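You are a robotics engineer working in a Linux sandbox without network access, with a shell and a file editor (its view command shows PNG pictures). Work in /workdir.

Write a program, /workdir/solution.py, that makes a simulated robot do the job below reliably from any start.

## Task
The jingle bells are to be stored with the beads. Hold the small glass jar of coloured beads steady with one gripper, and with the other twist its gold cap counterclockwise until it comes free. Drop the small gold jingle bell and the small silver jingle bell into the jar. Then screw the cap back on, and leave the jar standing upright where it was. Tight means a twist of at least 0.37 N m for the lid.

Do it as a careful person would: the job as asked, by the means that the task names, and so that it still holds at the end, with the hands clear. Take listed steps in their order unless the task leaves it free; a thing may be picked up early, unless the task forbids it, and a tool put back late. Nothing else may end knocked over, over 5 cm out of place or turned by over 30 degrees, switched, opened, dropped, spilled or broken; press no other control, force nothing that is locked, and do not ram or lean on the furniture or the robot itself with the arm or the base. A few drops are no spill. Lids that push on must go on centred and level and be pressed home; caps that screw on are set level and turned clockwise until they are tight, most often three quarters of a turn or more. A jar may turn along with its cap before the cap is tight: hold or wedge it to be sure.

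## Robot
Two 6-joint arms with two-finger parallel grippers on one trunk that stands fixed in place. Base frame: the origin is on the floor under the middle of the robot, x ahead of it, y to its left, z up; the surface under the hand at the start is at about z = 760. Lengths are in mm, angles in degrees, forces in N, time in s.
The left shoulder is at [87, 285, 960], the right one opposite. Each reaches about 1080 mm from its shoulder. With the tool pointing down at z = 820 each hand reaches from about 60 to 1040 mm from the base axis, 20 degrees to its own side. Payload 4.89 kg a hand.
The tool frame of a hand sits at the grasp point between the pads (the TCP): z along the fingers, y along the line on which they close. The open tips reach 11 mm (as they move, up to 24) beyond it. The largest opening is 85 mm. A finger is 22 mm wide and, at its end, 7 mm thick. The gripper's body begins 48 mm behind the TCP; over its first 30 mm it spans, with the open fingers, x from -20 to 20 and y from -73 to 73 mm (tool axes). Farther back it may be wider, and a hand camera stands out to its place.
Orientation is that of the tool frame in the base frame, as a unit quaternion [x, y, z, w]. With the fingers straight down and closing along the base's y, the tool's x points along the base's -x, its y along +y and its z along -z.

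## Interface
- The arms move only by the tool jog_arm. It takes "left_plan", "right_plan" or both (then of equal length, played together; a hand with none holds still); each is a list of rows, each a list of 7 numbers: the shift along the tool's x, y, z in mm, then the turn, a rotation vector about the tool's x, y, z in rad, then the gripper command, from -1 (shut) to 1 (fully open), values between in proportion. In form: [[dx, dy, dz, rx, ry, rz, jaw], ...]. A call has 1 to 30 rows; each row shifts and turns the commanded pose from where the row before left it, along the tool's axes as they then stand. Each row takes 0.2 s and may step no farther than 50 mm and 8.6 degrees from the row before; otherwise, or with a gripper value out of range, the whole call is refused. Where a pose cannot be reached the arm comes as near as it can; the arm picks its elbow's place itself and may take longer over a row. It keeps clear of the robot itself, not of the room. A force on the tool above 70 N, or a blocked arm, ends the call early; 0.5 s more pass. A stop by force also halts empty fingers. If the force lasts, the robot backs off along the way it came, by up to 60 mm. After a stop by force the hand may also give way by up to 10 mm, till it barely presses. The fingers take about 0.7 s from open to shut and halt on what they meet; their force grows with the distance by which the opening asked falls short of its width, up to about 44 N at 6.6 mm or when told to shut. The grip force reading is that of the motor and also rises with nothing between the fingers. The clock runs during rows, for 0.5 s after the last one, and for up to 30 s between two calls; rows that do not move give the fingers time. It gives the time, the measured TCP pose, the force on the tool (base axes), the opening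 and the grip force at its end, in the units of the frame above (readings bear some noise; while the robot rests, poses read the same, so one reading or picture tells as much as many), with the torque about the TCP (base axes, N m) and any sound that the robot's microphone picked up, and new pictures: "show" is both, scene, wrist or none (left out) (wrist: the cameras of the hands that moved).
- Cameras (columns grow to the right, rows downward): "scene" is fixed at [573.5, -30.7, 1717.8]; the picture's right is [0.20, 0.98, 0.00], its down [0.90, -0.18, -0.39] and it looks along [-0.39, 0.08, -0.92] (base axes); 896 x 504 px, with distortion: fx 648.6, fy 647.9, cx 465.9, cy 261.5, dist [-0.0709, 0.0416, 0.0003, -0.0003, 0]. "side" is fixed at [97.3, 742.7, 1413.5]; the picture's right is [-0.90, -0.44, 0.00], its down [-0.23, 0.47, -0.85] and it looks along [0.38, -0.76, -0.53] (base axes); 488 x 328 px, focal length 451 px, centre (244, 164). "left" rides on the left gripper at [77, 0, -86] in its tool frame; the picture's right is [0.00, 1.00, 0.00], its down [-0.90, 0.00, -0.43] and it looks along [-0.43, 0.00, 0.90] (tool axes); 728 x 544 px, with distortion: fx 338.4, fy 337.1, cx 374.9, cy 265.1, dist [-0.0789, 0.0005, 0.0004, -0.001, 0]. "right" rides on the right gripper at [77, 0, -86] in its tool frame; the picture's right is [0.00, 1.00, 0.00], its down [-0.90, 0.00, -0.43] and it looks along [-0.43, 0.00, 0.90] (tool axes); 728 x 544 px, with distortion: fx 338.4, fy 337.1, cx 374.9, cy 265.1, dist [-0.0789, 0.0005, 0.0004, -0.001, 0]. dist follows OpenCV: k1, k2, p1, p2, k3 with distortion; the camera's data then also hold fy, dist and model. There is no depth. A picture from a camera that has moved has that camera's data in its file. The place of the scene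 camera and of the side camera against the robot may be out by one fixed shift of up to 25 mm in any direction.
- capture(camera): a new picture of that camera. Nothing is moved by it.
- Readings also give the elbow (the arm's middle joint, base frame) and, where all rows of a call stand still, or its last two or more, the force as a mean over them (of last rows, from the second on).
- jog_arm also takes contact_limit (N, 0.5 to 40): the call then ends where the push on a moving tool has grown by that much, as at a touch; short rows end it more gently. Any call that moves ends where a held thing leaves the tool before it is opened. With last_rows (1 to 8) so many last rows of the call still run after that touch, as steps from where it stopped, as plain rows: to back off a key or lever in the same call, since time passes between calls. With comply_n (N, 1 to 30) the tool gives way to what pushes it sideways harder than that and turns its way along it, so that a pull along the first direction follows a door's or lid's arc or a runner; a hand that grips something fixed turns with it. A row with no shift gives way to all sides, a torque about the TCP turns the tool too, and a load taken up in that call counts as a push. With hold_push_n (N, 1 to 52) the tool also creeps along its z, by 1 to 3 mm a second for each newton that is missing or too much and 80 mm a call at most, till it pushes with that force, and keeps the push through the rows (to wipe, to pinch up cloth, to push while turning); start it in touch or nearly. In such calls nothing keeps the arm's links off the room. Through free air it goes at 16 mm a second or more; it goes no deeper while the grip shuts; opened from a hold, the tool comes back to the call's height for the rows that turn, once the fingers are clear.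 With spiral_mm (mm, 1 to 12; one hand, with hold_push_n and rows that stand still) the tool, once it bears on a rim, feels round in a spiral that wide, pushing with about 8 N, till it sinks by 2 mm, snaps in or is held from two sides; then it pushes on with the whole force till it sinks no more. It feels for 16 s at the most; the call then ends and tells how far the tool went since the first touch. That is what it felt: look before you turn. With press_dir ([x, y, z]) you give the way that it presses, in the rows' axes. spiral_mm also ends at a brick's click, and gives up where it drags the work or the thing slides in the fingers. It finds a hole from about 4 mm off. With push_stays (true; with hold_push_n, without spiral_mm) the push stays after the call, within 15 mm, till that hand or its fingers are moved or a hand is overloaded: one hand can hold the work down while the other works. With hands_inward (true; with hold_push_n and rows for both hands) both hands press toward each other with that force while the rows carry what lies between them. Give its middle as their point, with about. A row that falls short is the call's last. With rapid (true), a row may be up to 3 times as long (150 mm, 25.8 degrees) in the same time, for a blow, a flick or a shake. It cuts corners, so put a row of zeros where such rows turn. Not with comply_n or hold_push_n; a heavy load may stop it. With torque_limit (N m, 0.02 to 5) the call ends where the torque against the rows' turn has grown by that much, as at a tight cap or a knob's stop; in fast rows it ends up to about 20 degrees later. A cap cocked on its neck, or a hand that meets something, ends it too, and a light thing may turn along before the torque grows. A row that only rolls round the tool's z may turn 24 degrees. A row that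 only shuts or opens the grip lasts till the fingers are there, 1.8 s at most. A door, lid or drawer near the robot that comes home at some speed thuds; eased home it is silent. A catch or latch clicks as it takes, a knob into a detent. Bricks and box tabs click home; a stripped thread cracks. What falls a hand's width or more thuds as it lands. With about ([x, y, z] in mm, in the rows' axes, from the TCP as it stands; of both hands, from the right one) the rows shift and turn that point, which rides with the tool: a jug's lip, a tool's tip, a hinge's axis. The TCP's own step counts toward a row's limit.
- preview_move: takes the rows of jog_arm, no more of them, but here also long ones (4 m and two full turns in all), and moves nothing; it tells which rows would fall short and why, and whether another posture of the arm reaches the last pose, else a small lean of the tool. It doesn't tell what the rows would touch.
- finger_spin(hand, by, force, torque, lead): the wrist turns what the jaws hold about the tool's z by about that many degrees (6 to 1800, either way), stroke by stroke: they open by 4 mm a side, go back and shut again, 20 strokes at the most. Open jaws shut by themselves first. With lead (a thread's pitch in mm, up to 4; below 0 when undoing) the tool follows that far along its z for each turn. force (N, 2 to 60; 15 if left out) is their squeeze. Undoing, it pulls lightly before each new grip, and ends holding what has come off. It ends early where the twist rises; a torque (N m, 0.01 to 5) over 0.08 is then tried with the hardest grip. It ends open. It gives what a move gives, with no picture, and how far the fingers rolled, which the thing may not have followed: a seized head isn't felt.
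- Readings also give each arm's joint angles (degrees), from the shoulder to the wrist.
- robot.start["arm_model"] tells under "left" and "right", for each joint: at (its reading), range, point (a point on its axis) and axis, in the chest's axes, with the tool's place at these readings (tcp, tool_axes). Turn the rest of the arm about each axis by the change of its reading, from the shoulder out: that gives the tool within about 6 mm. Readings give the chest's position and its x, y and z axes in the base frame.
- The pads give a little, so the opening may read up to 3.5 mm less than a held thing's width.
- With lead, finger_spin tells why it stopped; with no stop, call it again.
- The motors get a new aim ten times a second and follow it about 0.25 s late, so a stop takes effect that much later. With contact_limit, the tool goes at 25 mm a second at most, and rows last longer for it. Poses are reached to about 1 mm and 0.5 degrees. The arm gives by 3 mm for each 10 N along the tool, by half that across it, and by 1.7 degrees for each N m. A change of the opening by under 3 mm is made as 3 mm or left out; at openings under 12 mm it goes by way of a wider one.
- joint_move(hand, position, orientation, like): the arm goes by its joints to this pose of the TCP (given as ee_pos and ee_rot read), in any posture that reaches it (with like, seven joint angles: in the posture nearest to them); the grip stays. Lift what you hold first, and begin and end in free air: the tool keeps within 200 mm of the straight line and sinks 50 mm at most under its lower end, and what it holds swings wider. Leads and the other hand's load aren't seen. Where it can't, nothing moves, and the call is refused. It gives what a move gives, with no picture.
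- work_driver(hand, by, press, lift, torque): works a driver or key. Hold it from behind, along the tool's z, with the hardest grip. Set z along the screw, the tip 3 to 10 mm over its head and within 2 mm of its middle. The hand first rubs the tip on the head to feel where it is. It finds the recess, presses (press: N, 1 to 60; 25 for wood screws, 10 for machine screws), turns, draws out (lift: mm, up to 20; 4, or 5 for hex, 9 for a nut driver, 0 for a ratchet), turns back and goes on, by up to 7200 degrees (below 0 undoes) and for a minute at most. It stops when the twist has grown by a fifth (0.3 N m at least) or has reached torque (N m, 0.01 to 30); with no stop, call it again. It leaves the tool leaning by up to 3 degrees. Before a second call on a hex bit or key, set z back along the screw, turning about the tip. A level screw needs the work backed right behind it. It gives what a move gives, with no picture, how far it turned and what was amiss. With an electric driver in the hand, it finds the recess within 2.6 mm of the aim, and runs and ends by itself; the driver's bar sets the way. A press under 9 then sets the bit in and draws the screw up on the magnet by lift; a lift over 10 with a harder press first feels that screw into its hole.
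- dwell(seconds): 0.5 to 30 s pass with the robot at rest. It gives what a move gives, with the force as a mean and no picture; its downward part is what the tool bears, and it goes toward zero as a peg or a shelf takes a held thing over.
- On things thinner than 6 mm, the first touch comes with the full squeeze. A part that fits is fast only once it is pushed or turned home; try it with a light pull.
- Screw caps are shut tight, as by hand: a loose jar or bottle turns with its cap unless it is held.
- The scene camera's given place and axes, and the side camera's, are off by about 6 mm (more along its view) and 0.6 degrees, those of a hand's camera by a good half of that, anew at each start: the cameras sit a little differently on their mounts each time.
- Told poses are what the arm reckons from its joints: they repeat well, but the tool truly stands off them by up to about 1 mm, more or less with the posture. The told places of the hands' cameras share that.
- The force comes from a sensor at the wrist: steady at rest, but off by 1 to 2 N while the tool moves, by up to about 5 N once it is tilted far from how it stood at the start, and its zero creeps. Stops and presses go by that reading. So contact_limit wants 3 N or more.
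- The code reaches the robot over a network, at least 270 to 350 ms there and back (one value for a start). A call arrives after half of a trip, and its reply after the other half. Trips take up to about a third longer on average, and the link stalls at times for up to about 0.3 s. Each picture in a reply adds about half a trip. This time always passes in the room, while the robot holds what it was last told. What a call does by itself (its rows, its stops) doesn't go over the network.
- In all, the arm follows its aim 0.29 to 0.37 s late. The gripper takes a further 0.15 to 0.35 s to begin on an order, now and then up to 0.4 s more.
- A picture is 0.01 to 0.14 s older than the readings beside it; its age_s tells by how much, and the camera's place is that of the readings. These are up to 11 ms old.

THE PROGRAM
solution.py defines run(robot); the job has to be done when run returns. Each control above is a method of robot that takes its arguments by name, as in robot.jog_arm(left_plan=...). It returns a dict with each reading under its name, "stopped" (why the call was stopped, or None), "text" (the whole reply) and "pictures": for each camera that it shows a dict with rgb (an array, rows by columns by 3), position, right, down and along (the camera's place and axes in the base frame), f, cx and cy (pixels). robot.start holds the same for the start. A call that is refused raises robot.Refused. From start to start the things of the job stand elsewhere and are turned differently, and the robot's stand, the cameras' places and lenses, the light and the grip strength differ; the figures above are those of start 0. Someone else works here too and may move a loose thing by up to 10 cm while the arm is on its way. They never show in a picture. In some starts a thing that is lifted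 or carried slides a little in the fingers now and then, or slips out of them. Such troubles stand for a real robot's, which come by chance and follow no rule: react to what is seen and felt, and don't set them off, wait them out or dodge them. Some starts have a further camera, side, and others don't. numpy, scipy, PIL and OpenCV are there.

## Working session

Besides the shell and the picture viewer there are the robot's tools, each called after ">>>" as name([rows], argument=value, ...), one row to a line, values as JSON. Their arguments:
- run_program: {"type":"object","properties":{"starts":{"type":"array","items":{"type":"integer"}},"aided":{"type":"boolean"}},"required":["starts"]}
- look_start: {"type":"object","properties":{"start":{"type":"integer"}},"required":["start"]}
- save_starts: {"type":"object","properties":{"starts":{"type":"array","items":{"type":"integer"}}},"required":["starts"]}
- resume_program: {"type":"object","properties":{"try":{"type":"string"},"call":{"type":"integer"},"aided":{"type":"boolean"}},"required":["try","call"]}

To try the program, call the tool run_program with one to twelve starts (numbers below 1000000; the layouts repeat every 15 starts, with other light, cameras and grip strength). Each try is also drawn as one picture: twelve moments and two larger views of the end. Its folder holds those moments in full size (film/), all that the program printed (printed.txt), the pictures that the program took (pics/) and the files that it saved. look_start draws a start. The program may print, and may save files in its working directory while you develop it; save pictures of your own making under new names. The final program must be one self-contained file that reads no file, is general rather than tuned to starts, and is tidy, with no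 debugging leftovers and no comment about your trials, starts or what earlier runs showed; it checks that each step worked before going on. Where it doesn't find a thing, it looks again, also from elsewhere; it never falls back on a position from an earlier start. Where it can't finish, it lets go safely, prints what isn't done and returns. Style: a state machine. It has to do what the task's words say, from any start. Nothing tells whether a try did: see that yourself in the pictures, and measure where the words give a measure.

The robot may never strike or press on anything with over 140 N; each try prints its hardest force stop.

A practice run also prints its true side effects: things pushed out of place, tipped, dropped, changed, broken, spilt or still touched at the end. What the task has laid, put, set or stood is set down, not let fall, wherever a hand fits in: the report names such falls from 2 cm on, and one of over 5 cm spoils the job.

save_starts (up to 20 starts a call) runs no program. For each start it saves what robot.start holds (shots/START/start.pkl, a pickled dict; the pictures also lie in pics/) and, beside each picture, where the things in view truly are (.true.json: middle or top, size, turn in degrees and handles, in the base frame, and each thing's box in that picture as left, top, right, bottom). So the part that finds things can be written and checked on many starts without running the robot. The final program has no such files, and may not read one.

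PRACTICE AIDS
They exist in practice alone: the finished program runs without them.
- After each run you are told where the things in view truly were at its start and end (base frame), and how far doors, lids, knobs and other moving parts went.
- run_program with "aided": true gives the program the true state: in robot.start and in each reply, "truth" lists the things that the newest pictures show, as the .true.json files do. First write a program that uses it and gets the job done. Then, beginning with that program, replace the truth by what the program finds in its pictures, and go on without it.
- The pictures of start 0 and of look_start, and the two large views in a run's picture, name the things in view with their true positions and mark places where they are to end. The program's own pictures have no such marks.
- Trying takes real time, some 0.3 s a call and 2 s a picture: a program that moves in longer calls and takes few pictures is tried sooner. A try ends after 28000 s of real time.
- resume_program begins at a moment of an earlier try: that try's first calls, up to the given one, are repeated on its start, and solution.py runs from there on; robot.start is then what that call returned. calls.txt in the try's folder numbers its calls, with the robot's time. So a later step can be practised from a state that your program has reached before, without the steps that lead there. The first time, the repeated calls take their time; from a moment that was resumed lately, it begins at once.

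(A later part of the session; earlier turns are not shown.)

View /workdir/tmp/m_scene.png

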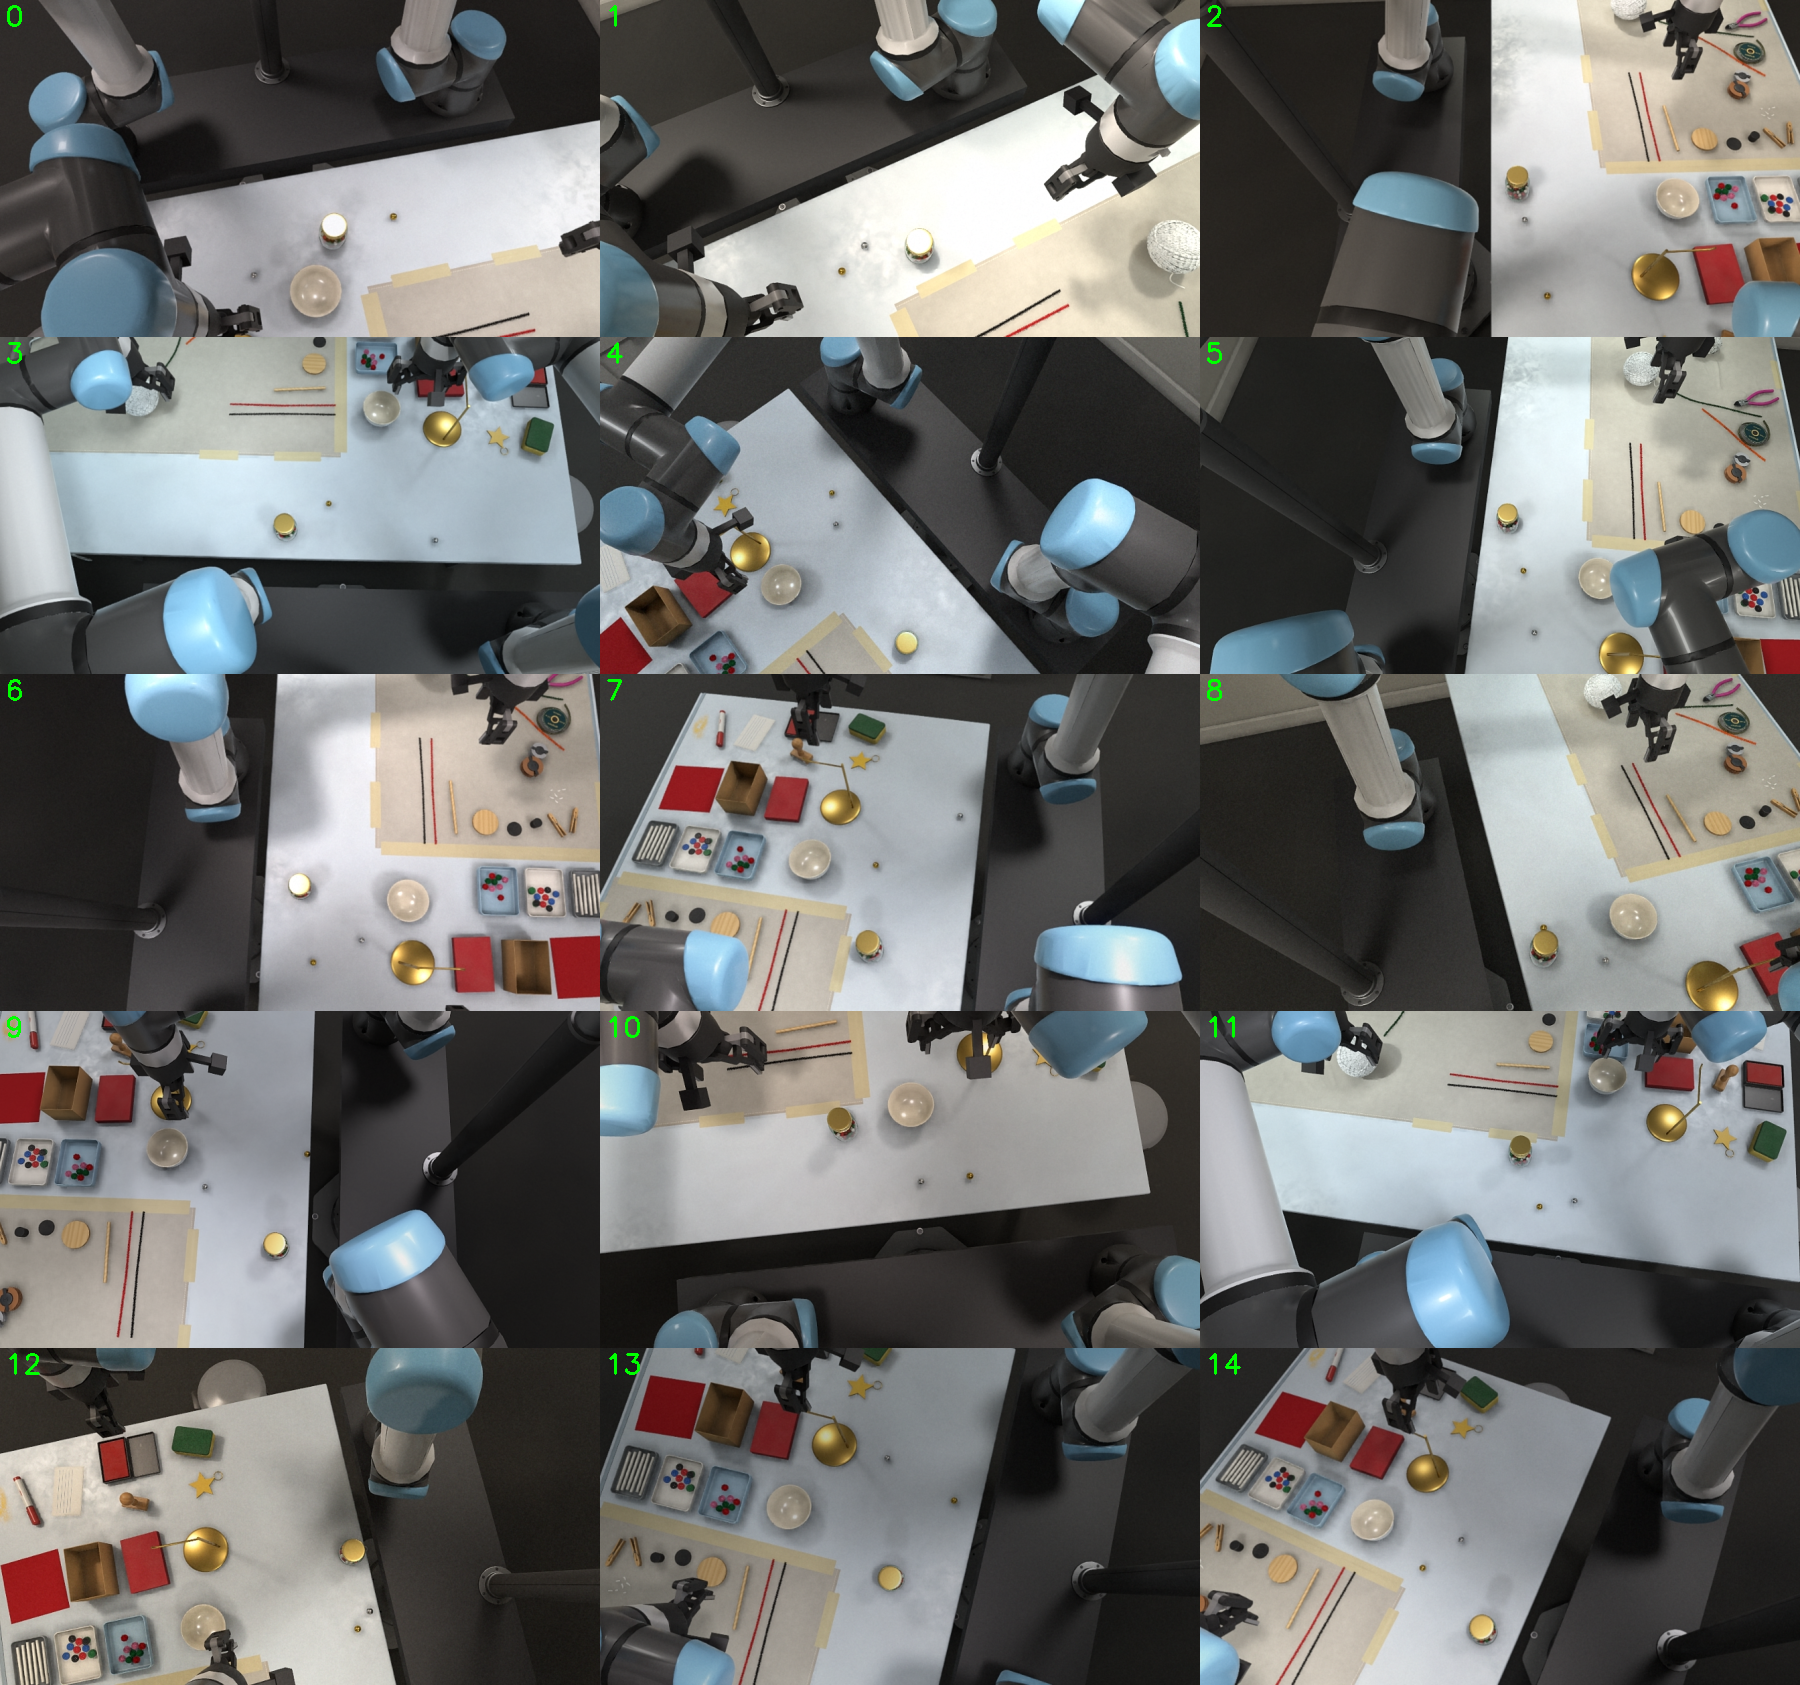

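View /workdir/tmp/m_side.png

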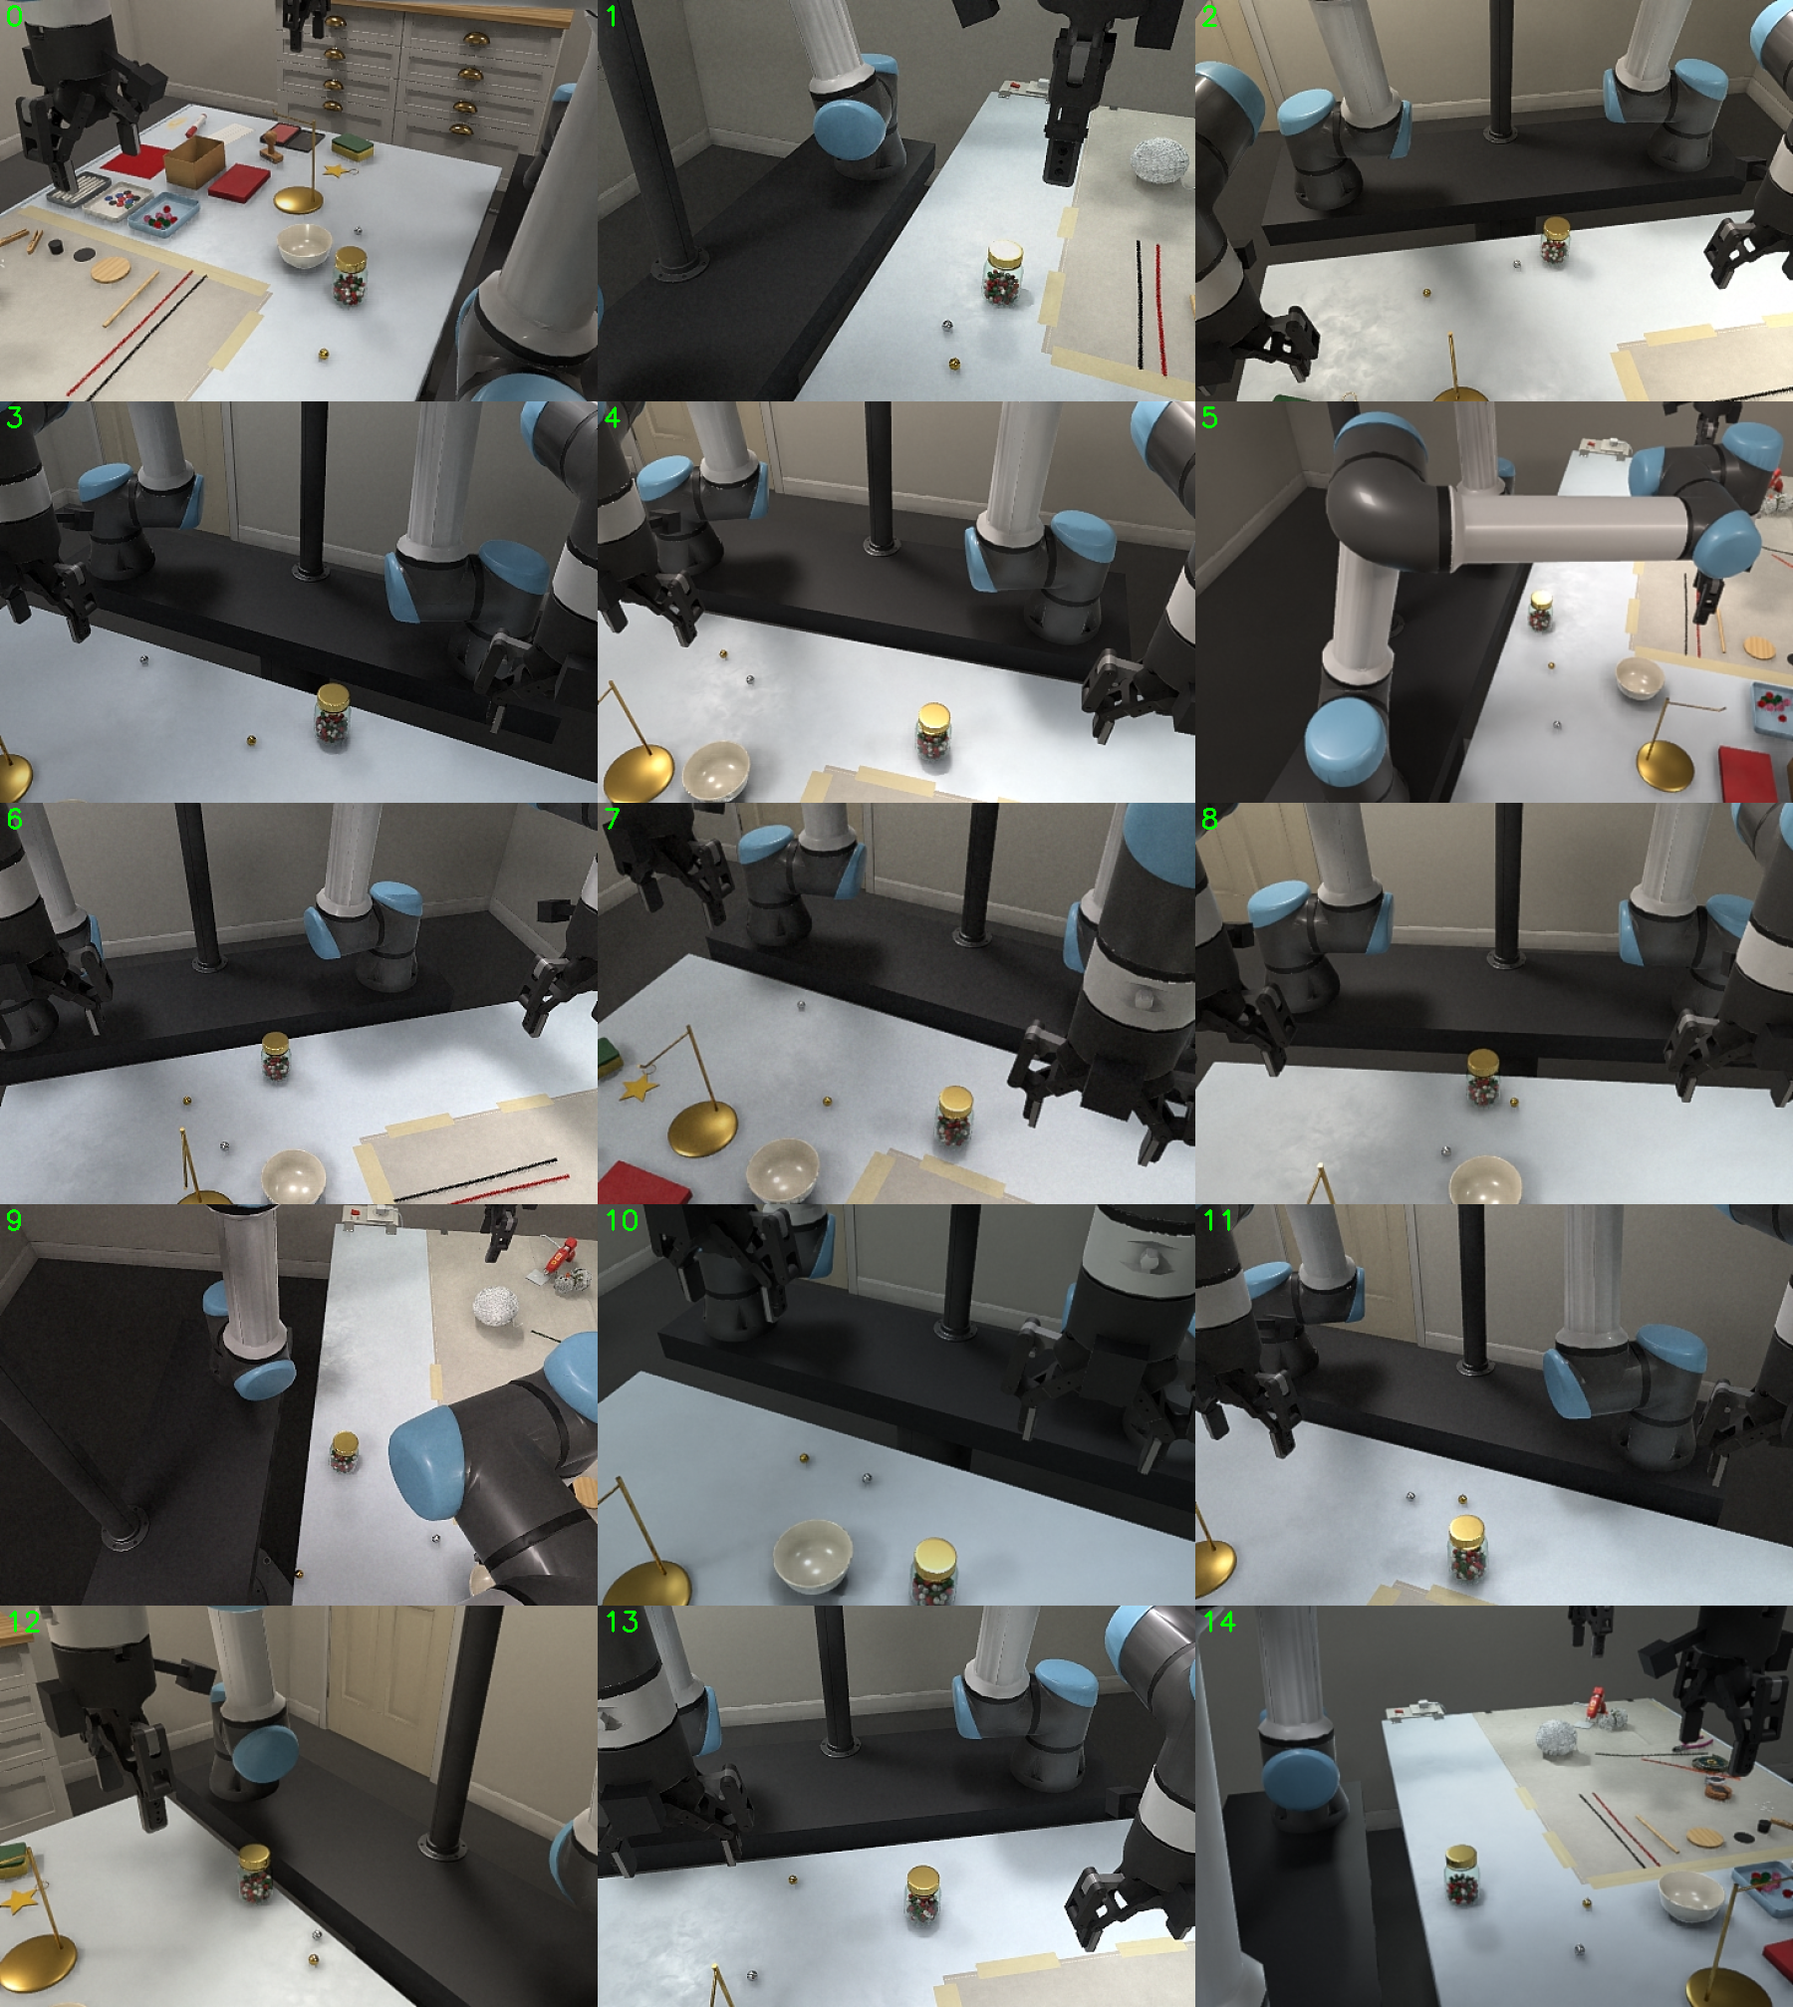

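```bash
cd /workdir
cat > solution.py <<'EOF'
import numpy as np, pickle
from scipy.spatial.transform import Rotation as Rot

def pose(r, h):
    return np.array(r[h+'_ee_pos'], float), Rot.from_quat(r[h+'_ee_rot']).as_matrix()

def rows_to(p0, R0, p1, R1, jaw, step=40, ang=8):
    rv = Rot.from_matrix(R0.T@R1).as_rotvec()
    n = int(max(1, np.ceil(np.linalg.norm(p1-p0)/step), np.ceil(np.degrees(np.linalg.norm(rv))/ang)))
    rows=[]; R=R0
    for i in range(n):
        rows.append([*(R.T@(p1-p0)/n), *(rv/n), jaw]); R=R@Rot.from_rotvec(rv/n).as_matrix()
    return [[float(v) for v in r] for r in rows]

def frame(az, tilt):
    a,t=np.radians(az),np.radians(tilt)
    z=np.array([np.cos(a)*np.cos(t),np.sin(a)*np.cos(t),-np.sin(t)])
    x=np.array([np.cos(a)*np.sin(t),np.sin(a)*np.sin(t),np.cos(t)])
    return np.column_stack([x,np.cross(z,x),z])

def run(robot):
    r=robot.start
    def go(h,p,R,jaw=1,show=None):
        nonlocal r
        rows=rows_to(*pose(r,h),np.array(p,float),R,jaw)
        for i in range(0,len(rows),30):
            kw={h+'_plan':rows[i:i+30]}
            if show and i+30>=len(rows): kw['show']=show
            r=robot.jog_arm(**kw)
        print('GO',h,p,'->',r[h+'_ee_pos'],r[h+'_joint angles'],r['stopped'],r['time'])
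    print([k for k in dir(robot) if not k.startswith('_')])
    go('right',[400,-120,1050],frame(180,90),show='wrist')
    print(r['text']); print(r.keys())
    go('right',[300,40,1000],frame(180,90),show='wrist')
    go('right',[354,61,920],frame(180,90),show='wrist')
    go('right',[354,61,920],frame(270,90),show='wrist')
    go('right',[354,-100,950],frame(270,90))
    go('right',[407,-121,820],frame(180,90),show='wrist')
    go('right',[354,-100,1000],frame(180,90))
    pv=robot.preview_move(left_plan=rows_to(*pose(r,'left'),np.array([400,250,1000.]),frame(270,90),1))
    print(pv)
    go('left',[400,250,1000],frame(270,90),show='wrist')
    go('left',[400,150,1000],frame(270,20),show='both')
    r=robot.capture(camera='side'); print(r.keys(), r['text'])
EOF
```

```text
(no output)
```

>>> run_program(starts=[0], aided=true)

```text
start 0: the program ran to its end; ended at 25 s after 11 calls; force stops 0; side effects: none; picture: runs/002_start0/film.png
truly, at the start (base frame, mm): bead jar middle [354.0, 61.0, 804.0], turned 30.0 degrees; jingle bell middle [337.0, 204.0, 770.0], turned 94.0 degrees; jingle bell middle [407.0, -121.0, 770.0], turned -121.0 degrees; ornament stand middle [572.0, -180.0, 864.0], turned 90.0 degrees; bead bowl middle [468.0, 0.0, 783.0], turned 90.0 degrees; pipe cleaner middle [603.0, 278.0, 763.0]; pipe cleaner middle [632.0, 277.0, 763.0]; gift box lid middle [720.0, -180.0, 769.0], turned 93.0 degrees; lid middle [354.0, 61.0, 844.0], turned 29.0 degrees; star ornament middle [536.0, -345.0, 762.0], turned 110.0 degrees; rubber stamp middle [720.0, -330.0, 799.0], turned 158.0 degrees; coiling dowel middle [685.0, 230.0, 765.0], turned 94.0 degrees
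truly, at the end (base frame, mm): bead jar middle [354.0, 61.0, 804.0], turned 30.0 degrees; jingle bell middle [337.0, 204.0, 770.0], turned 94.0 degrees; jingle bell middle [407.0, -121.0, 770.0], turned -121.0 degrees; lid middle [354.0, 61.0, 844.0], turned 29.0 degrees; bead bowl middle [468.0, 0.0, 783.0], turned 90.0 degrees; ornament stand middle [572.0, -180.0, 864.0], turned 90.0 degrees; pipe cleaner middle [603.0, 278.0, 763.0]; pipe cleaner middle [632.0, 277.0, 763.0]; coiling dowel middle [685.0, 230.0, 765.0], turned 94.0 degrees; star ornament middle [536.0, -345.0, 762.0], turned 110.0 degrees; gift box lid middle [720.0, -180.0, 769.0], turned 93.0 degrees; wooden base middle [770.0, 190.0, 765.0], turned 90.0 degrees; mini pom-pom middle [758.0, 15.0, 771.0], turned 105.0 degrees; mini pom-pom middle [766.0, 30.0, 771.0], turned 126.0 degrees
353.9, 61.3, 920.8] [44.8, 15.6, 0.0, 106.2, 121.9, 89.9, 44.8] None 5.8
GO right [354, 61, 920] -> [354.1, 60.5, 920.1] [44.7, 15.6, 0.0, 106.4, 122.0, 89.8, -45.4] None 9.6
GO right [354, -100, 950] -> [353.7, -99.8, 950.2] [29.6, -3.9, 0.0, 123.2, 119.6, 90.2, -60.3] None 12.0
GO right [407, -121, 820] -> [407.2, -120.2, 819.2] [23.7, 13.7, 0.0, 128.9, 142.5, 89.8, 23.7] None 15.4
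GO right [354, -100, 1000] -> [353.1, -100.2, 998.7] [29.6, -7.2, 0.0, 118.3, 111.2, 90.2, 29.5] None 17.6
{'stopped': None, 'text': 'every row is in reach', 'every row is in reach': '', 'truth': [{'name': 'bead jar', 'centre': [354.0, 61.0, 804.0], 'size': [60.0, 60.0, 88.0], 'yaw': 30.0, 'tilt': 0, 'foot_top_z': [760.0, 848.0]}, {'name': 'jingle bell', 'centre': [337.0, 204.0, 770.0], 'size': [16.0, 16.0, 20.0], 'yaw': 94.0, 'tilt': 0, 'foot_top_z': [760.0, 780.0]}, {'name': 'jingle bell', 'centre': [407.0, -121.0, 770.0], 'size': [16.0, 16.0, 20.0], 'yaw': -121.0, 'tilt': 0, 'foot_top_z': [760.0, 780.0]}, {'name': 'lid', 'centre': [354.0, 61.0, 844.0], 'size': [51.0, 51.0, 15.0], 'yaw': 29.0, 'tilt': 0, 'foot_top_z': [836.0, 851.0]}, {'name': 'bead bowl', 'centre': [468.0, 0.0, 783.0], 'size': [104.0, 101.0, 47.0], 'yaw': 90.0, 'tilt': 0, 'foot_top_z': [760.0, 807.0]}, {'name': 'ornament stand', 'centre': [572.0, -180.0, 864.0], 'size': [110.0, 115.0, 208.0], 'yaw': 90.0, 'tilt': 0, 'foot_top_z': [760.0, 968.0]}, {'name': 'star ornament', 'centre': [536.0, -345.0, 762.0], 'size': [68.0, 88.0, 5.0], 'yaw': 110.0, 'tilt': 0, 'foot_top_z': [759.0, 765.0]}, {'name': 'pipe cleaner', 'centre': [603.0, 278.0, 763.0], 'corners': [[599.0, 430.0, 763.0], [605.0, 125.0, 763.0], [605.0, 125.0, 763.0], [599.0, 430.0, 763.0]], 'top_z': 763.0}, {'name': 'pipe cleaner', 'centre': [632.0, 277.0, 763.0], 'corners': [[632.0, 430.0, 763.0], [635.0, 125.0, 763.0], [635.0, 125.0, 763.0], [632.0, 430.0, 763.0]], 'top_z': 763.0}, {'name': 'coiling dowel', 'centre': [685.0, 230.0, 765.0], 'size': [150.0, 8.0, 8.0], 'yaw': 94.0, 'tilt': 0, 'foot_top_z': [761.0, 769.0]}, {'name': 'gift box lid', 'centre': [720.0, -180.0, 769.0], 'size': [133.0, 93.0, 18.0], 'yaw': 93.0, 'tilt': 0, 'foot_top_z':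 [760.0, 778.0]}], 'pictures': {}}
GO left [400, 250, 1000] -> [399.8, 249.9, 1000.2] [5.8, -15.7, 0.0, 124.5, 108.7, 89.8, 96.1] None 21.3
GO left [400, 150, 1000] -> [399.8, 150.1, 999.6] [-15.9, -10.5, 0.0, 137.3, 89.6, 25.5, 49.7] None 24.3
dict_keys(['stopped', 'text', 'taken', 'truth', 'pictures']) taken
```

```bash
cd /workdir; ls -R runs/002_start0 | head -80; cat runs/002_start0/calls.txt | cut -c1-200; head -c 2500 runs/002_start0/printed.txt
```

```text
runs/002_start0:
calls.txt
film
film.png
pics
printed.txt
solution.py

runs/002_start0/film:
00_0s.png
01_0s.png
02_6s.png
03_6s.png
04_12s.png
05_12s.png
06_18s.png
07_18s.png
08_24s.png
09_24s.png
10_25s.png
11_25s.png

runs/002_start0/pics:
000_left.json
000_left.png
000_right.json
000_right.png
000_scene.json
000_scene.png
000_side.json
000_side.png
001_right.json
001_right.png
002_right.json
002_right.png
003_right.json
003_right.png
005_right.json
005_right.png
008_right.json
008_right.png
012_left.json
012_left.png
013_left.json
013_left.png
013_scene.json
013_scene.png
014_side.json
014_side.png
1 1.8 s jog_arm
2 4.0 s jog_arm
3 5.8 s jog_arm
4 9.6 s jog_arm
5 12.0 s jog_arm
6 15.4 s jog_arm
7 17.6 s jog_arm
8 17.9 s preview_move
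9 21.3 s jog_arm
10 24.3 s jog_arm
11 25.1 s capture
['Refused', 'start']
GO right [400, -120, 1050] -> [400.0, -119.9, 1050.1] [24.3, -6.6, 0.0, 109.9, 103.5, 90.1, 24.3] None 1.8
time: 1.8
left_ee_pos: [526.9, 376.5, 1134.2]
left_ee_rot: [0.0, 1.0, 0.0, 0.0]
left_wrist_force: [0.2, -0.2, 0.0]
left_torque: [0.03, 0.01, -0.01]
left_finger_gap: 85.1
left_finger_force: 0.0
left_joint angles: [-11.3, -5.8, 0.0, 96.7, 90.9, 90.0, -11.3]
left_elbow: [19.0, 405.0, 1383.1]
right_ee_pos: [400.0, -119.9, 1050.1]
right_ee_rot: [0.0, 1.0, -0.001, 0.002]
right_wrist_force: [0.2, -0.6, -0.1]
right_torque: [0.07, 0.01, 0.03]
right_finger_gap: 85.1
right_finger_force: 0.2
right_joint angles: [24.3, -6.6, 0.0, 109.9, 103.5, 90.1, 24.3]
right_elbow: [13.0, -434.1, 1382.0]
right joints allow a turn about the tool's z of: [150.0, -200.0]
chest position: [0.1, -0.1, 960.0]
chest axes: [[1.0, 0.0, -0.0001], [0.0, 1.0, -0.0001], [0.0001, 0.0001, 1.0]]
dict_keys(['stopped', 'text', 'time', 'left_ee_pos', 'left_ee_rot', 'left_wrist_force', 'left_torque', 'left_finger_gap', 'left_finger_force', 'left_joint angles', 'left_elbow', 'right_ee_pos', 'right_ee_rot', 'right_wrist_force', 'right_torque', 'right_finger_gap', 'right_finger_force', 'right_joint angles', 'right_elbow', "right joints allow a turn about the tool's z of", 'chest position', 'chest axes', 'truth', 'pictures'])
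GO right [300, 40, 1000] -> [299.8, 40.7, 999.6] [47.6, 5.0, 0.0, 106.1, 110.8, 90.0, 47.6] None 4.0
GO right [354, 61, 920] -> [353.9, 61.3, 920.8] [44.8, 15.6, 0.0, 106.2, 121.9, 89.9, 44.8] None 5.8
GO right [354, 61, 920] -> [354.1, 60.5, 920.1] [44.7, 15.6, 0.0, 106.4, 122.0, 89.8, -45.4] None 9.6
GO right [354, -100, 950] -> [353.7, -99.8, 950.2] [29.6, -3.9, 0.0, 123.2, 119.6, 90.2, -60.3] None 12.0
GO right [407, -121, 820] -> [407.2, -120.2, 819.2] [23.7, 13.7, 0.0, 128.9, 142.5, 89.8, 23.7] None 15.4
GO right [354, -100, 1000] -> [353.1, -100.2, 998.7] [29.6, -7.2, 0.0, 118.3, 111.2, 90.2, 29.5] None 17.6
{'stopped': None, 'text': 'every row is in reach', 'every row is in reach': '', 'truth': [{'name': 'bead jar', 'centre': [354.0, 61.0, 804.0], 'size': [60.0, 60.0, 88.0], 'yaw': 30.0, 'tilt': 0, 'foot_top_z': [760.0, 848.0]}, {'name': 'jingle bell', 'centre': [337.0, 204.0, 770.0], 'size': [16.0, 16.0, 20.0], 'yaw': 94.0, 'tilt': 0, 'foot_top_z': [760.0, 780.0]}, {'name': 'jingle bell', 'centre': [407.0, -121.0, 770.0], 'size': [16.0, 16.0, 20.0], 'yaw': -121.0, 'tilt': 0, 'foot_top_z': [760.0, 780.0]}, {'name': 'lid', 'centre': [354.0, 61.0, 844.0]
```

```bash
cd /workdir; cat > mont.py <<'EOF'
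import sys, cv2, numpy as np
# usage: mont.py out cols width files...
out, cols, w = sys.argv[1], int(sys.argv[2]), int(sys.argv[3])
ims=[]
for f in sys.argv[4:]:
    crop=None
    if '@' in f: f,c=f.split('@'); crop=list(map(int,c.split(',')))
    im=cv2.imread(f)
    if crop: im=im[max(crop[1],0):crop[3],max(crop[0],0):crop[2]]
    im=cv2.resize(im,(w,int(w*im.shape[0]/im.shape[1])),interpolation=cv2.INTER_AREA if w<im.shape[1] else cv2.INTER_CUBIC)
    cv2.putText(im,'/'.join(f.split('/')[-3::2])[:-4],(3,14),0,0.45,(0,255,0),1)
    ims.append(im)
h=max(i.shape[0] for i in ims)
ims=[np.pad(i,((0,h-i.shape[0]),(0,0),(0,0))) for i in ims]
while len(ims)%cols: ims.append(ims[0]*0)
cv2.imwrite(out,np.vstack([np.hstack(ims[i:i+cols]) for i in range(0,len(ims),cols)]))
EOF
P=runs/002_start0/pics; python3 mont.py tmp/a.png 2 728 $P/002_right.png $P/003_right.png $P/008_right.png $P/013_left.png $P/013_scene.png $P/014_side.png
```

```text
(no output)
```

View /workdir/tmp/a.png

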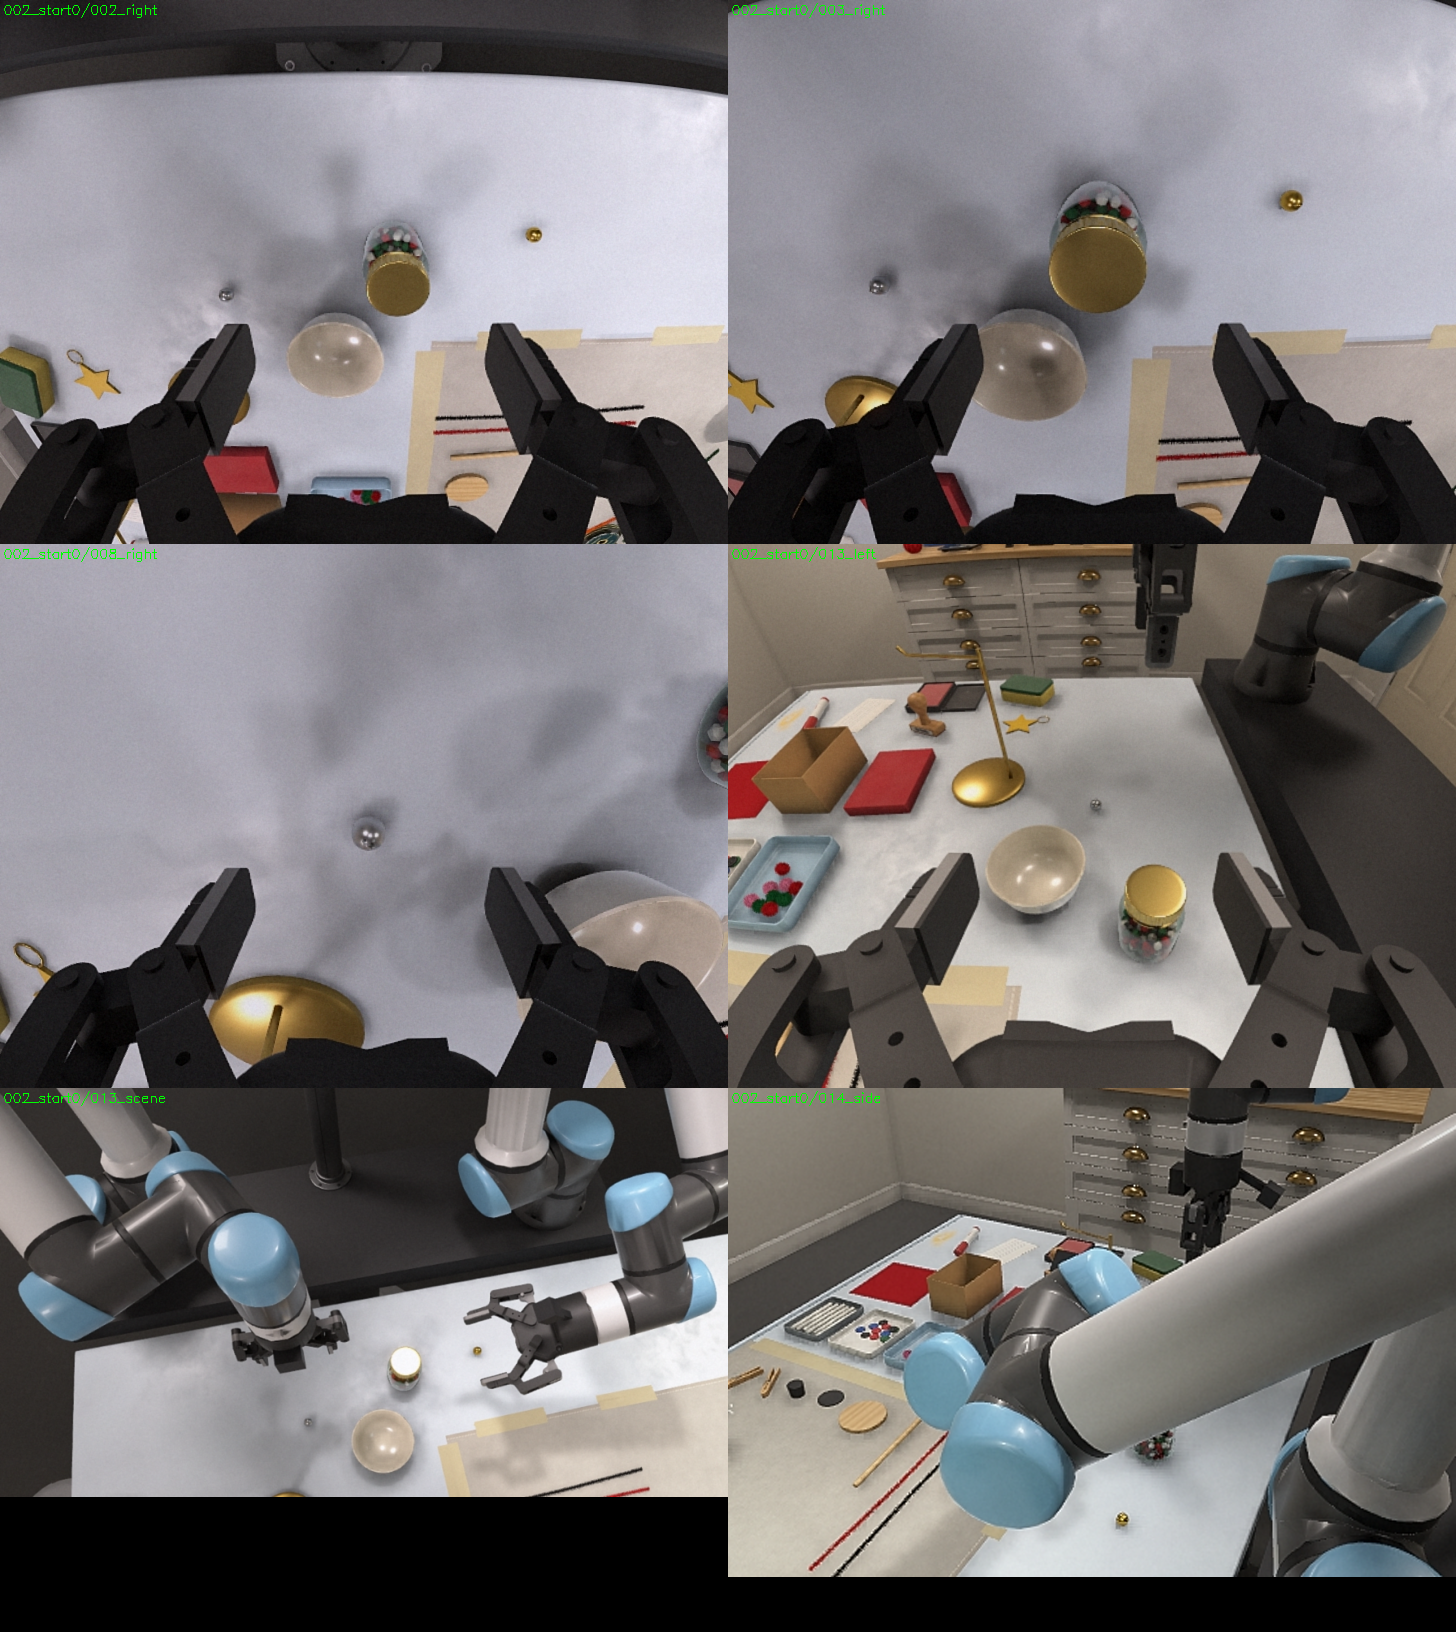

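```bash
cd /workdir; cat > kin.py <<'EOF'
import numpy as np, pickle
from scipy.spatial.transform import Rotation as Rot
def frame(az, tilt):
    a,t=np.radians(az),np.radians(tilt)
    z=np.array([np.cos(a)*np.cos(t),np.sin(a)*np.cos(t),-np.sin(t)])
    x=np.array([np.cos(a)*np.sin(t),np.sin(a)*np.sin(t),np.cos(t)])
    return np.column_stack([x,np.cross(z,x),z])
def rod(a,t):
    K=np.array([[0,-a[2],a[1]],[a[2],0,-a[0]],[-a[1],a[0],0]])
    return np.eye(3)+np.sin(t)*K+(1-np.cos(t))*K@K
class Arm:
    def __init__(s,start,h):
        m=start['arm_model'][h]; idx=[0,1,3,4,5,6]
        o=np.array(start['chest position'])
        s.q0=np.array(m['at'])[idx]; s.rng=np.array(m['range'])[idx]
        s.pt=np.array(m['point'])[idx]+o; s.ax=np.array(m['axis'])[idx]; s.ax/=np.linalg.norm(s.ax,axis=1)[:,None]
        s.tcp=np.array(m['tcp'])+o; s.R=np.array(m['tool_axes']).T
    def fk(s,q):
        R=np.eye(3);t=np.zeros(3);P=[];A=[]
        for i in range(6):
            P.append(R@s.pt[i]+t);A.append(R@s.ax[i])
            Ri=rod(s.ax[i],np.radians(q[i]-s.q0[i]))
            t=t+R@(s.pt[i]-Ri@s.pt[i]);R=R@Ri
        return R@s.tcp+t,R@s.R,np.array(P),np.array(A)
    def ik(s,p,R,q):
        q=np.array(q,float)
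        for it in range(60):
            pp,RR,P,A=s.fk(q)
            e=np.r_[(p-pp)/300,Rot.from_matrix(R@RR.T).as_rotvec()]
            if np.linalg.norm(e)<1e-4: return q
            J=np.vstack([np.cross(A,pp-P).T/300,A.T])
            d=np.linalg.solve(J.T@J+1e-5*np.eye(6),J.T@e)
            q+=np.degrees(d*min(1,0.3/np.abs(d).max()))
        return None
    def track(s,q,p1,R1,n=12):
        p0,R0,_,_=s.fk(q); rv=Rot.from_matrix(R0.T@R1).as_rotvec()
        for k in range(1,n+1):
            q=s.ik(p0+(p1-p0)*k/n,R0@Rot.from_rotvec(rv*k/n).as_matrix(),q)
            if q is None: return None
        return q
EOF
python3 - <<'EOF'
from kin import *
s=pickle.load(open('shots/0/start.pkl','rb'))
L=Arm(s,'left');Rr=Arm(s,'right')
print(L.fk([-15.9,-10.5,137.3,89.6,25.5,49.7])[0], Rr.fk([23.7,13.7,128.9,142.5,89.8,23.7])[0])
for jar in [(314,204),(397,225),(257,137),(354,61),(468,157),(228,-148),(293,-21)]:
  for tilt in (15,):
    print('jar',jar,'tilt',tilt)
    for az in (210,225,240,255,270,285,300,315,330):
        q=L.track(L.q0,np.array([450,300,1000.]),frame(270,90))
        q=L.track(q,np.array([*jar,1000.]),frame(az,90))
        q=q if q is None else L.track(q,np.array([*jar,795.]),frame(az,tilt),30)
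        if q is None: print('  ',az,None); continue
        p,R,P,A=L.fk(q)
        print('  ',az,q.round(0),'elbow',P[2].round(0),'w1',P[3].round(0),'w2',P[4].round(0))
EOF
```

```text
[399.963936   150.20556312 999.60050062] [ 407.09321664 -120.44138313  819.3031773 ]
jar (314, 204) tilt 15
   210 [ -4.  36. 118.  81.  65.   7.] elbow [ 307.  432. 1306.] w1 [478. 445. 954.] w2 [488. 319. 954.]
   225 [-12.  33. 126.  87.  58.  10.] elbow [ 285.  459. 1318.] w1 [424. 488. 953.] w2 [449. 363. 953.]
   240 [-19.  29. 135.  94.  51.  13.] elbow [ 260.  482. 1330.] w1 [358. 516. 952.] w2 [399. 396. 952.]
   255 [-27.  27. 145. 104.  44.  16.] elbow [ 235.  501. 1339.] w1 [284. 526. 951.] w2 [341. 413. 951.]
   270 [-36.  27. 156. 117.  38.  20.] elbow [ 218.  525. 1340.] w1 [206. 516. 949.] w2 [280. 413. 949.]
   285 [-47.  34. 167. 139.  35.  23.] elbow [ 230.  590. 1311.] w1 [130. 484. 947.] w2 [222. 397. 947.]
   300 None
   315 None
   330 None
jar (397, 225) tilt 15
   210 [ -6.  41. 105.  72.  67.   7.] elbow [ 340.  442. 1279.] w1 [558. 465. 954.] w2 [571. 339. 954.]
   225 [-12.  38. 113.  78.  58.  10.] elbow [ 318.  468. 1294.] w1 [506. 508. 953.] w2 [533. 384. 953.]
   240 [-18.  35. 122.  86.  50.  13.] elbow [ 291.  488. 1310.] w1 [442. 538. 952.] w2 [482. 417. 952.]
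   255 [-24.  31. 132.  96.  41.  18.] elbow [ 263.  503. 1324.] w1 [370. 551. 950.] w2 [422. 435. 950.]
   270 [-30.  29. 142. 109.  33.  24.] elbow [ 240.  515. 1333.] w1 [293. 545. 946.] w2 [356. 435. 946.]
   285 [-35.  30. 154. 132.  25.  35.] elbow [ 239.  537. 1327.] w1 [213. 519. 937.] w2 [286. 416. 937.]
   300 [-39.  55. 166. 190.  18.  57.] elbow [ 332.  635. 1206.] w1 [134. 471. 910.] w2 [214. 373. 910.]
   315 [-41. 107. 162. 285.  16. 107.] elbow [374. 679. 838.] w1 [ 76. 424. 830.] w2 [159. 328. 830.]
   330 [-29. 103. 153. 319.  34. 156.] elbow [423. 617. 861.] w1 [ 91. 430. 769.] w2 [154. 319. 769.]
jar (257, 137) tilt 15
   210 [  5.  33. 125.  86.  57.  10.] elbow [ 291.  395. 1316.] w1 [439. 383. 953.] w2 [429. 256. 953.]
   225 [ -3.  30. 134.  94.  49.  13.] elbow [ 273.  423. 1328.] w1 [382. 428. 952.] w2 [388. 301. 952.]
   240 [-10.  27. 144. 104.  42.  17.] elbow [ 254.  447. 1337.] w1 [314. 458. 950.] w2 [336. 333. 950.]
   255 [-18.  27. 154. 117.  36.  22.] elbow [ 244.  473. 1339.] w1 [236. 470. 947.] w2 [276. 349. 947.]
   270 [-27.  34. 166. 141.  31.  27.] elbow [ 276.  523. 1311.] w1 [154. 460. 944.] w2 [212. 348. 944.]
   285 None
   300 None
   315 None
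   330 [ 38.  94. 150. 319.  98. 182.] elbow [390. 153. 933.] w1 [112. 370. 761.] w2 [ 34. 270. 761.]
jar (354, 61) tilt 15
   210 [ 12.  42. 104.  76.  50.  13.] elbow [ 335.  354. 1277.] w1 [550. 309. 952.] w2 [523. 185. 952.]
   225 [  7.  38. 115.  86.  40.  18.] elbow [ 316.  380. 1297.] w1 [496. 357. 949.] w2 [480. 231. 949.]
   240 [  3.  34. 127. 101.  31.  27.] elbow [ 296.  400. 1313.] w1 [427. 393. 944.] w2 [420. 266. 944.]
   255 [ -0.  33. 140. 128.  21.  44.] elbow [ 292.  413. 1316.] w1 [343. 414. 928.] w2 [343. 287. 927.]
   270 [ -2.  49. 150. 193.  15.  83.] elbow [ 381.  423. 1239.] w1 [251. 419. 869.] w2 [255. 292. 869.]
   285 [ -0.  71. 147. 262.  21. 136.] elbow [ 462.  415. 1097.] w1 [221. 414. 789.] w2 [221. 287. 789.]
   300 [  7.  76. 145. 287.  39. 161.] elbow [ 469.  363. 1060.] w1 [212. 395. 766.] w2 [197. 268. 766.]
   315 [ 21.  76. 144. 293.  67. 173.] elbow [ 442.  265. 1063.] w1 [208. 355. 762.] w2 [163. 237. 762.]
   330 [ 38.  72. 140. 287.  98. 182.] elbow [ 373.  166. 1093.] w1 [209. 294. 761.] w2 [131. 194. 761.]
jar (468, 157) tilt 15
   210 [ 1. 48. 89. 65. 60.  9.] elbow [ 378.  407. 1242.] w1 [643. 401. 953.] w2 [641. 275. 953.]
   225 [-4. 44. 99. 73. 50. 13.] elbow [ 356.  432. 1265.] w1 [592. 447. 952.] w2 [600. 320. 952.]
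   240 [ -8.  40. 110.  83.  41.  18.] elbow [ 330.  451. 1287.] w1 [528. 480. 949.] w2 [545. 354. 949.]
   255 [-12.  36. 122.  98.  31.  27.] elbow [ 304.  465. 1305.] w1 [452. 496. 944.] w2 [479. 372. 944.]
   270 [-15.  34. 135. 125.  21.  44.] elbow [ 292.  475. 1312.] w1 [366. 495. 927.] w2 [399. 372. 927.]
   285 [-16.  47. 146. 188.  15.  84.] elbow [ 361.  501. 1249.] w1 [276. 476. 867.] w2 [312. 355. 867.]
   300 [-15.  67. 143. 254.  21. 136.] elbow [ 439.  515. 1127.] w1 [248. 463. 788.] w2 [282. 341. 788.]
   315 [ -9.  72. 142. 280.  39. 160.] elbow [ 461.  476. 1090.] w1 [242. 441. 767.] w2 [262. 316. 767.]
   330 [  3.  73. 142. 288.  64. 173.] elbow [ 465.  390. 1085.] w1 [244. 402. 762.] w2 [237. 276. 762.]
jar (228, -148) tilt 15
   210 [ 37.  44. 103.  91.  27.  32.] elbow [ 290.  236. 1266.] w1 [462. 105. 940.] w2 [385.   4. 940.]
   225 [ 36.  42. 118. 128.  18.  57.] elbow [ 286.  250. 1277.] w1 [398. 170. 910.] w2 [324.  67. 910.]
   240 [ 35.  53. 126. 197.  16. 110.] elbow [ 332.  219. 1217.] w1 [341. 213. 825.] w2 [268. 109. 825.]
   255 [ 37.  61. 125. 241.  27. 148.] elbow [ 352.  189. 1166.] w1 [319. 214. 776.] w2 [243. 113. 776.]
   270 [ 42.  63. 127. 258.  44. 164.] elbow [ 336.  159. 1151.] w1 [286. 205. 765.] w2 [201. 111. 765.]
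   285 [ 51.  64. 127. 265.  66. 173.] elbow [ 297.  120. 1146.] w1 [248. 180. 762.] w2 [150. 100. 762.]
   300 [ 61.  64. 126. 264.  91. 180.] elbow [ 240.   84. 1148.] w1 [209. 139. 761.] w2 [ 99.  77. 761.]
   315 [ 70.  63. 121. 258. 114. 187.] elbow [ 182.   61. 1153.] w1 [173.  87. 762.] w2 [ 53.  44. 762.]
   330 [ 77.  63. 115. 246. 135. 196.] elbow [ 137.   51. 1156.] w1 [141.  33. 765.] w2 [ 17.   5. 765.]
jar (293, -21) tilt 15
   210 [ 22.  41. 107.  82.  40.  19.] elbow [ 314.  308. 1282.] w1 [507. 229. 949.] w2 [458. 111. 949.]
   225 [ 19.  37. 119.  97.  30.  28.] elbow [ 298.  332. 1301.] w1 [450. 281. 943.] w2 [409. 161. 943.]
   240 [ 16.  35. 133. 125.  21.  46.] elbow [ 293.  347. 1308.] w1 [373. 324. 925.] w2 [339. 202. 925.]
   255 [ 15.  48. 143. 190.  15.  89.] elbow [ 364.  333. 1244.] w1 [289. 353. 860.] w2 [257. 230. 860.]
   270 [ 16.  65. 141. 253.  22. 138.] elbow [ 429.  306. 1137.] w1 [262. 354. 786.] w2 [226. 232. 786.]
   285 [ 22.  70. 140. 277.  40. 161.] elbow [ 428.  262. 1104.] w1 [243. 338. 766.] w2 [195. 220. 766.]
   300 [ 34.  71. 140. 284.  65. 173.] elbow [ 391.  191. 1098.] w1 [223. 303. 762.] w2 [152. 197. 762.]
   315 [ 48.  69. 137. 281.  93. 181.] elbow [ 320.  121. 1113.] w1 [205. 249. 761.] w2 [110. 164. 761.]
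   330 [ 60.  66. 132. 271. 119. 189.] elbow [ 246.   80. 1135.] w1 [186. 185. 762.] w2 [ 76. 122. 762.]
```

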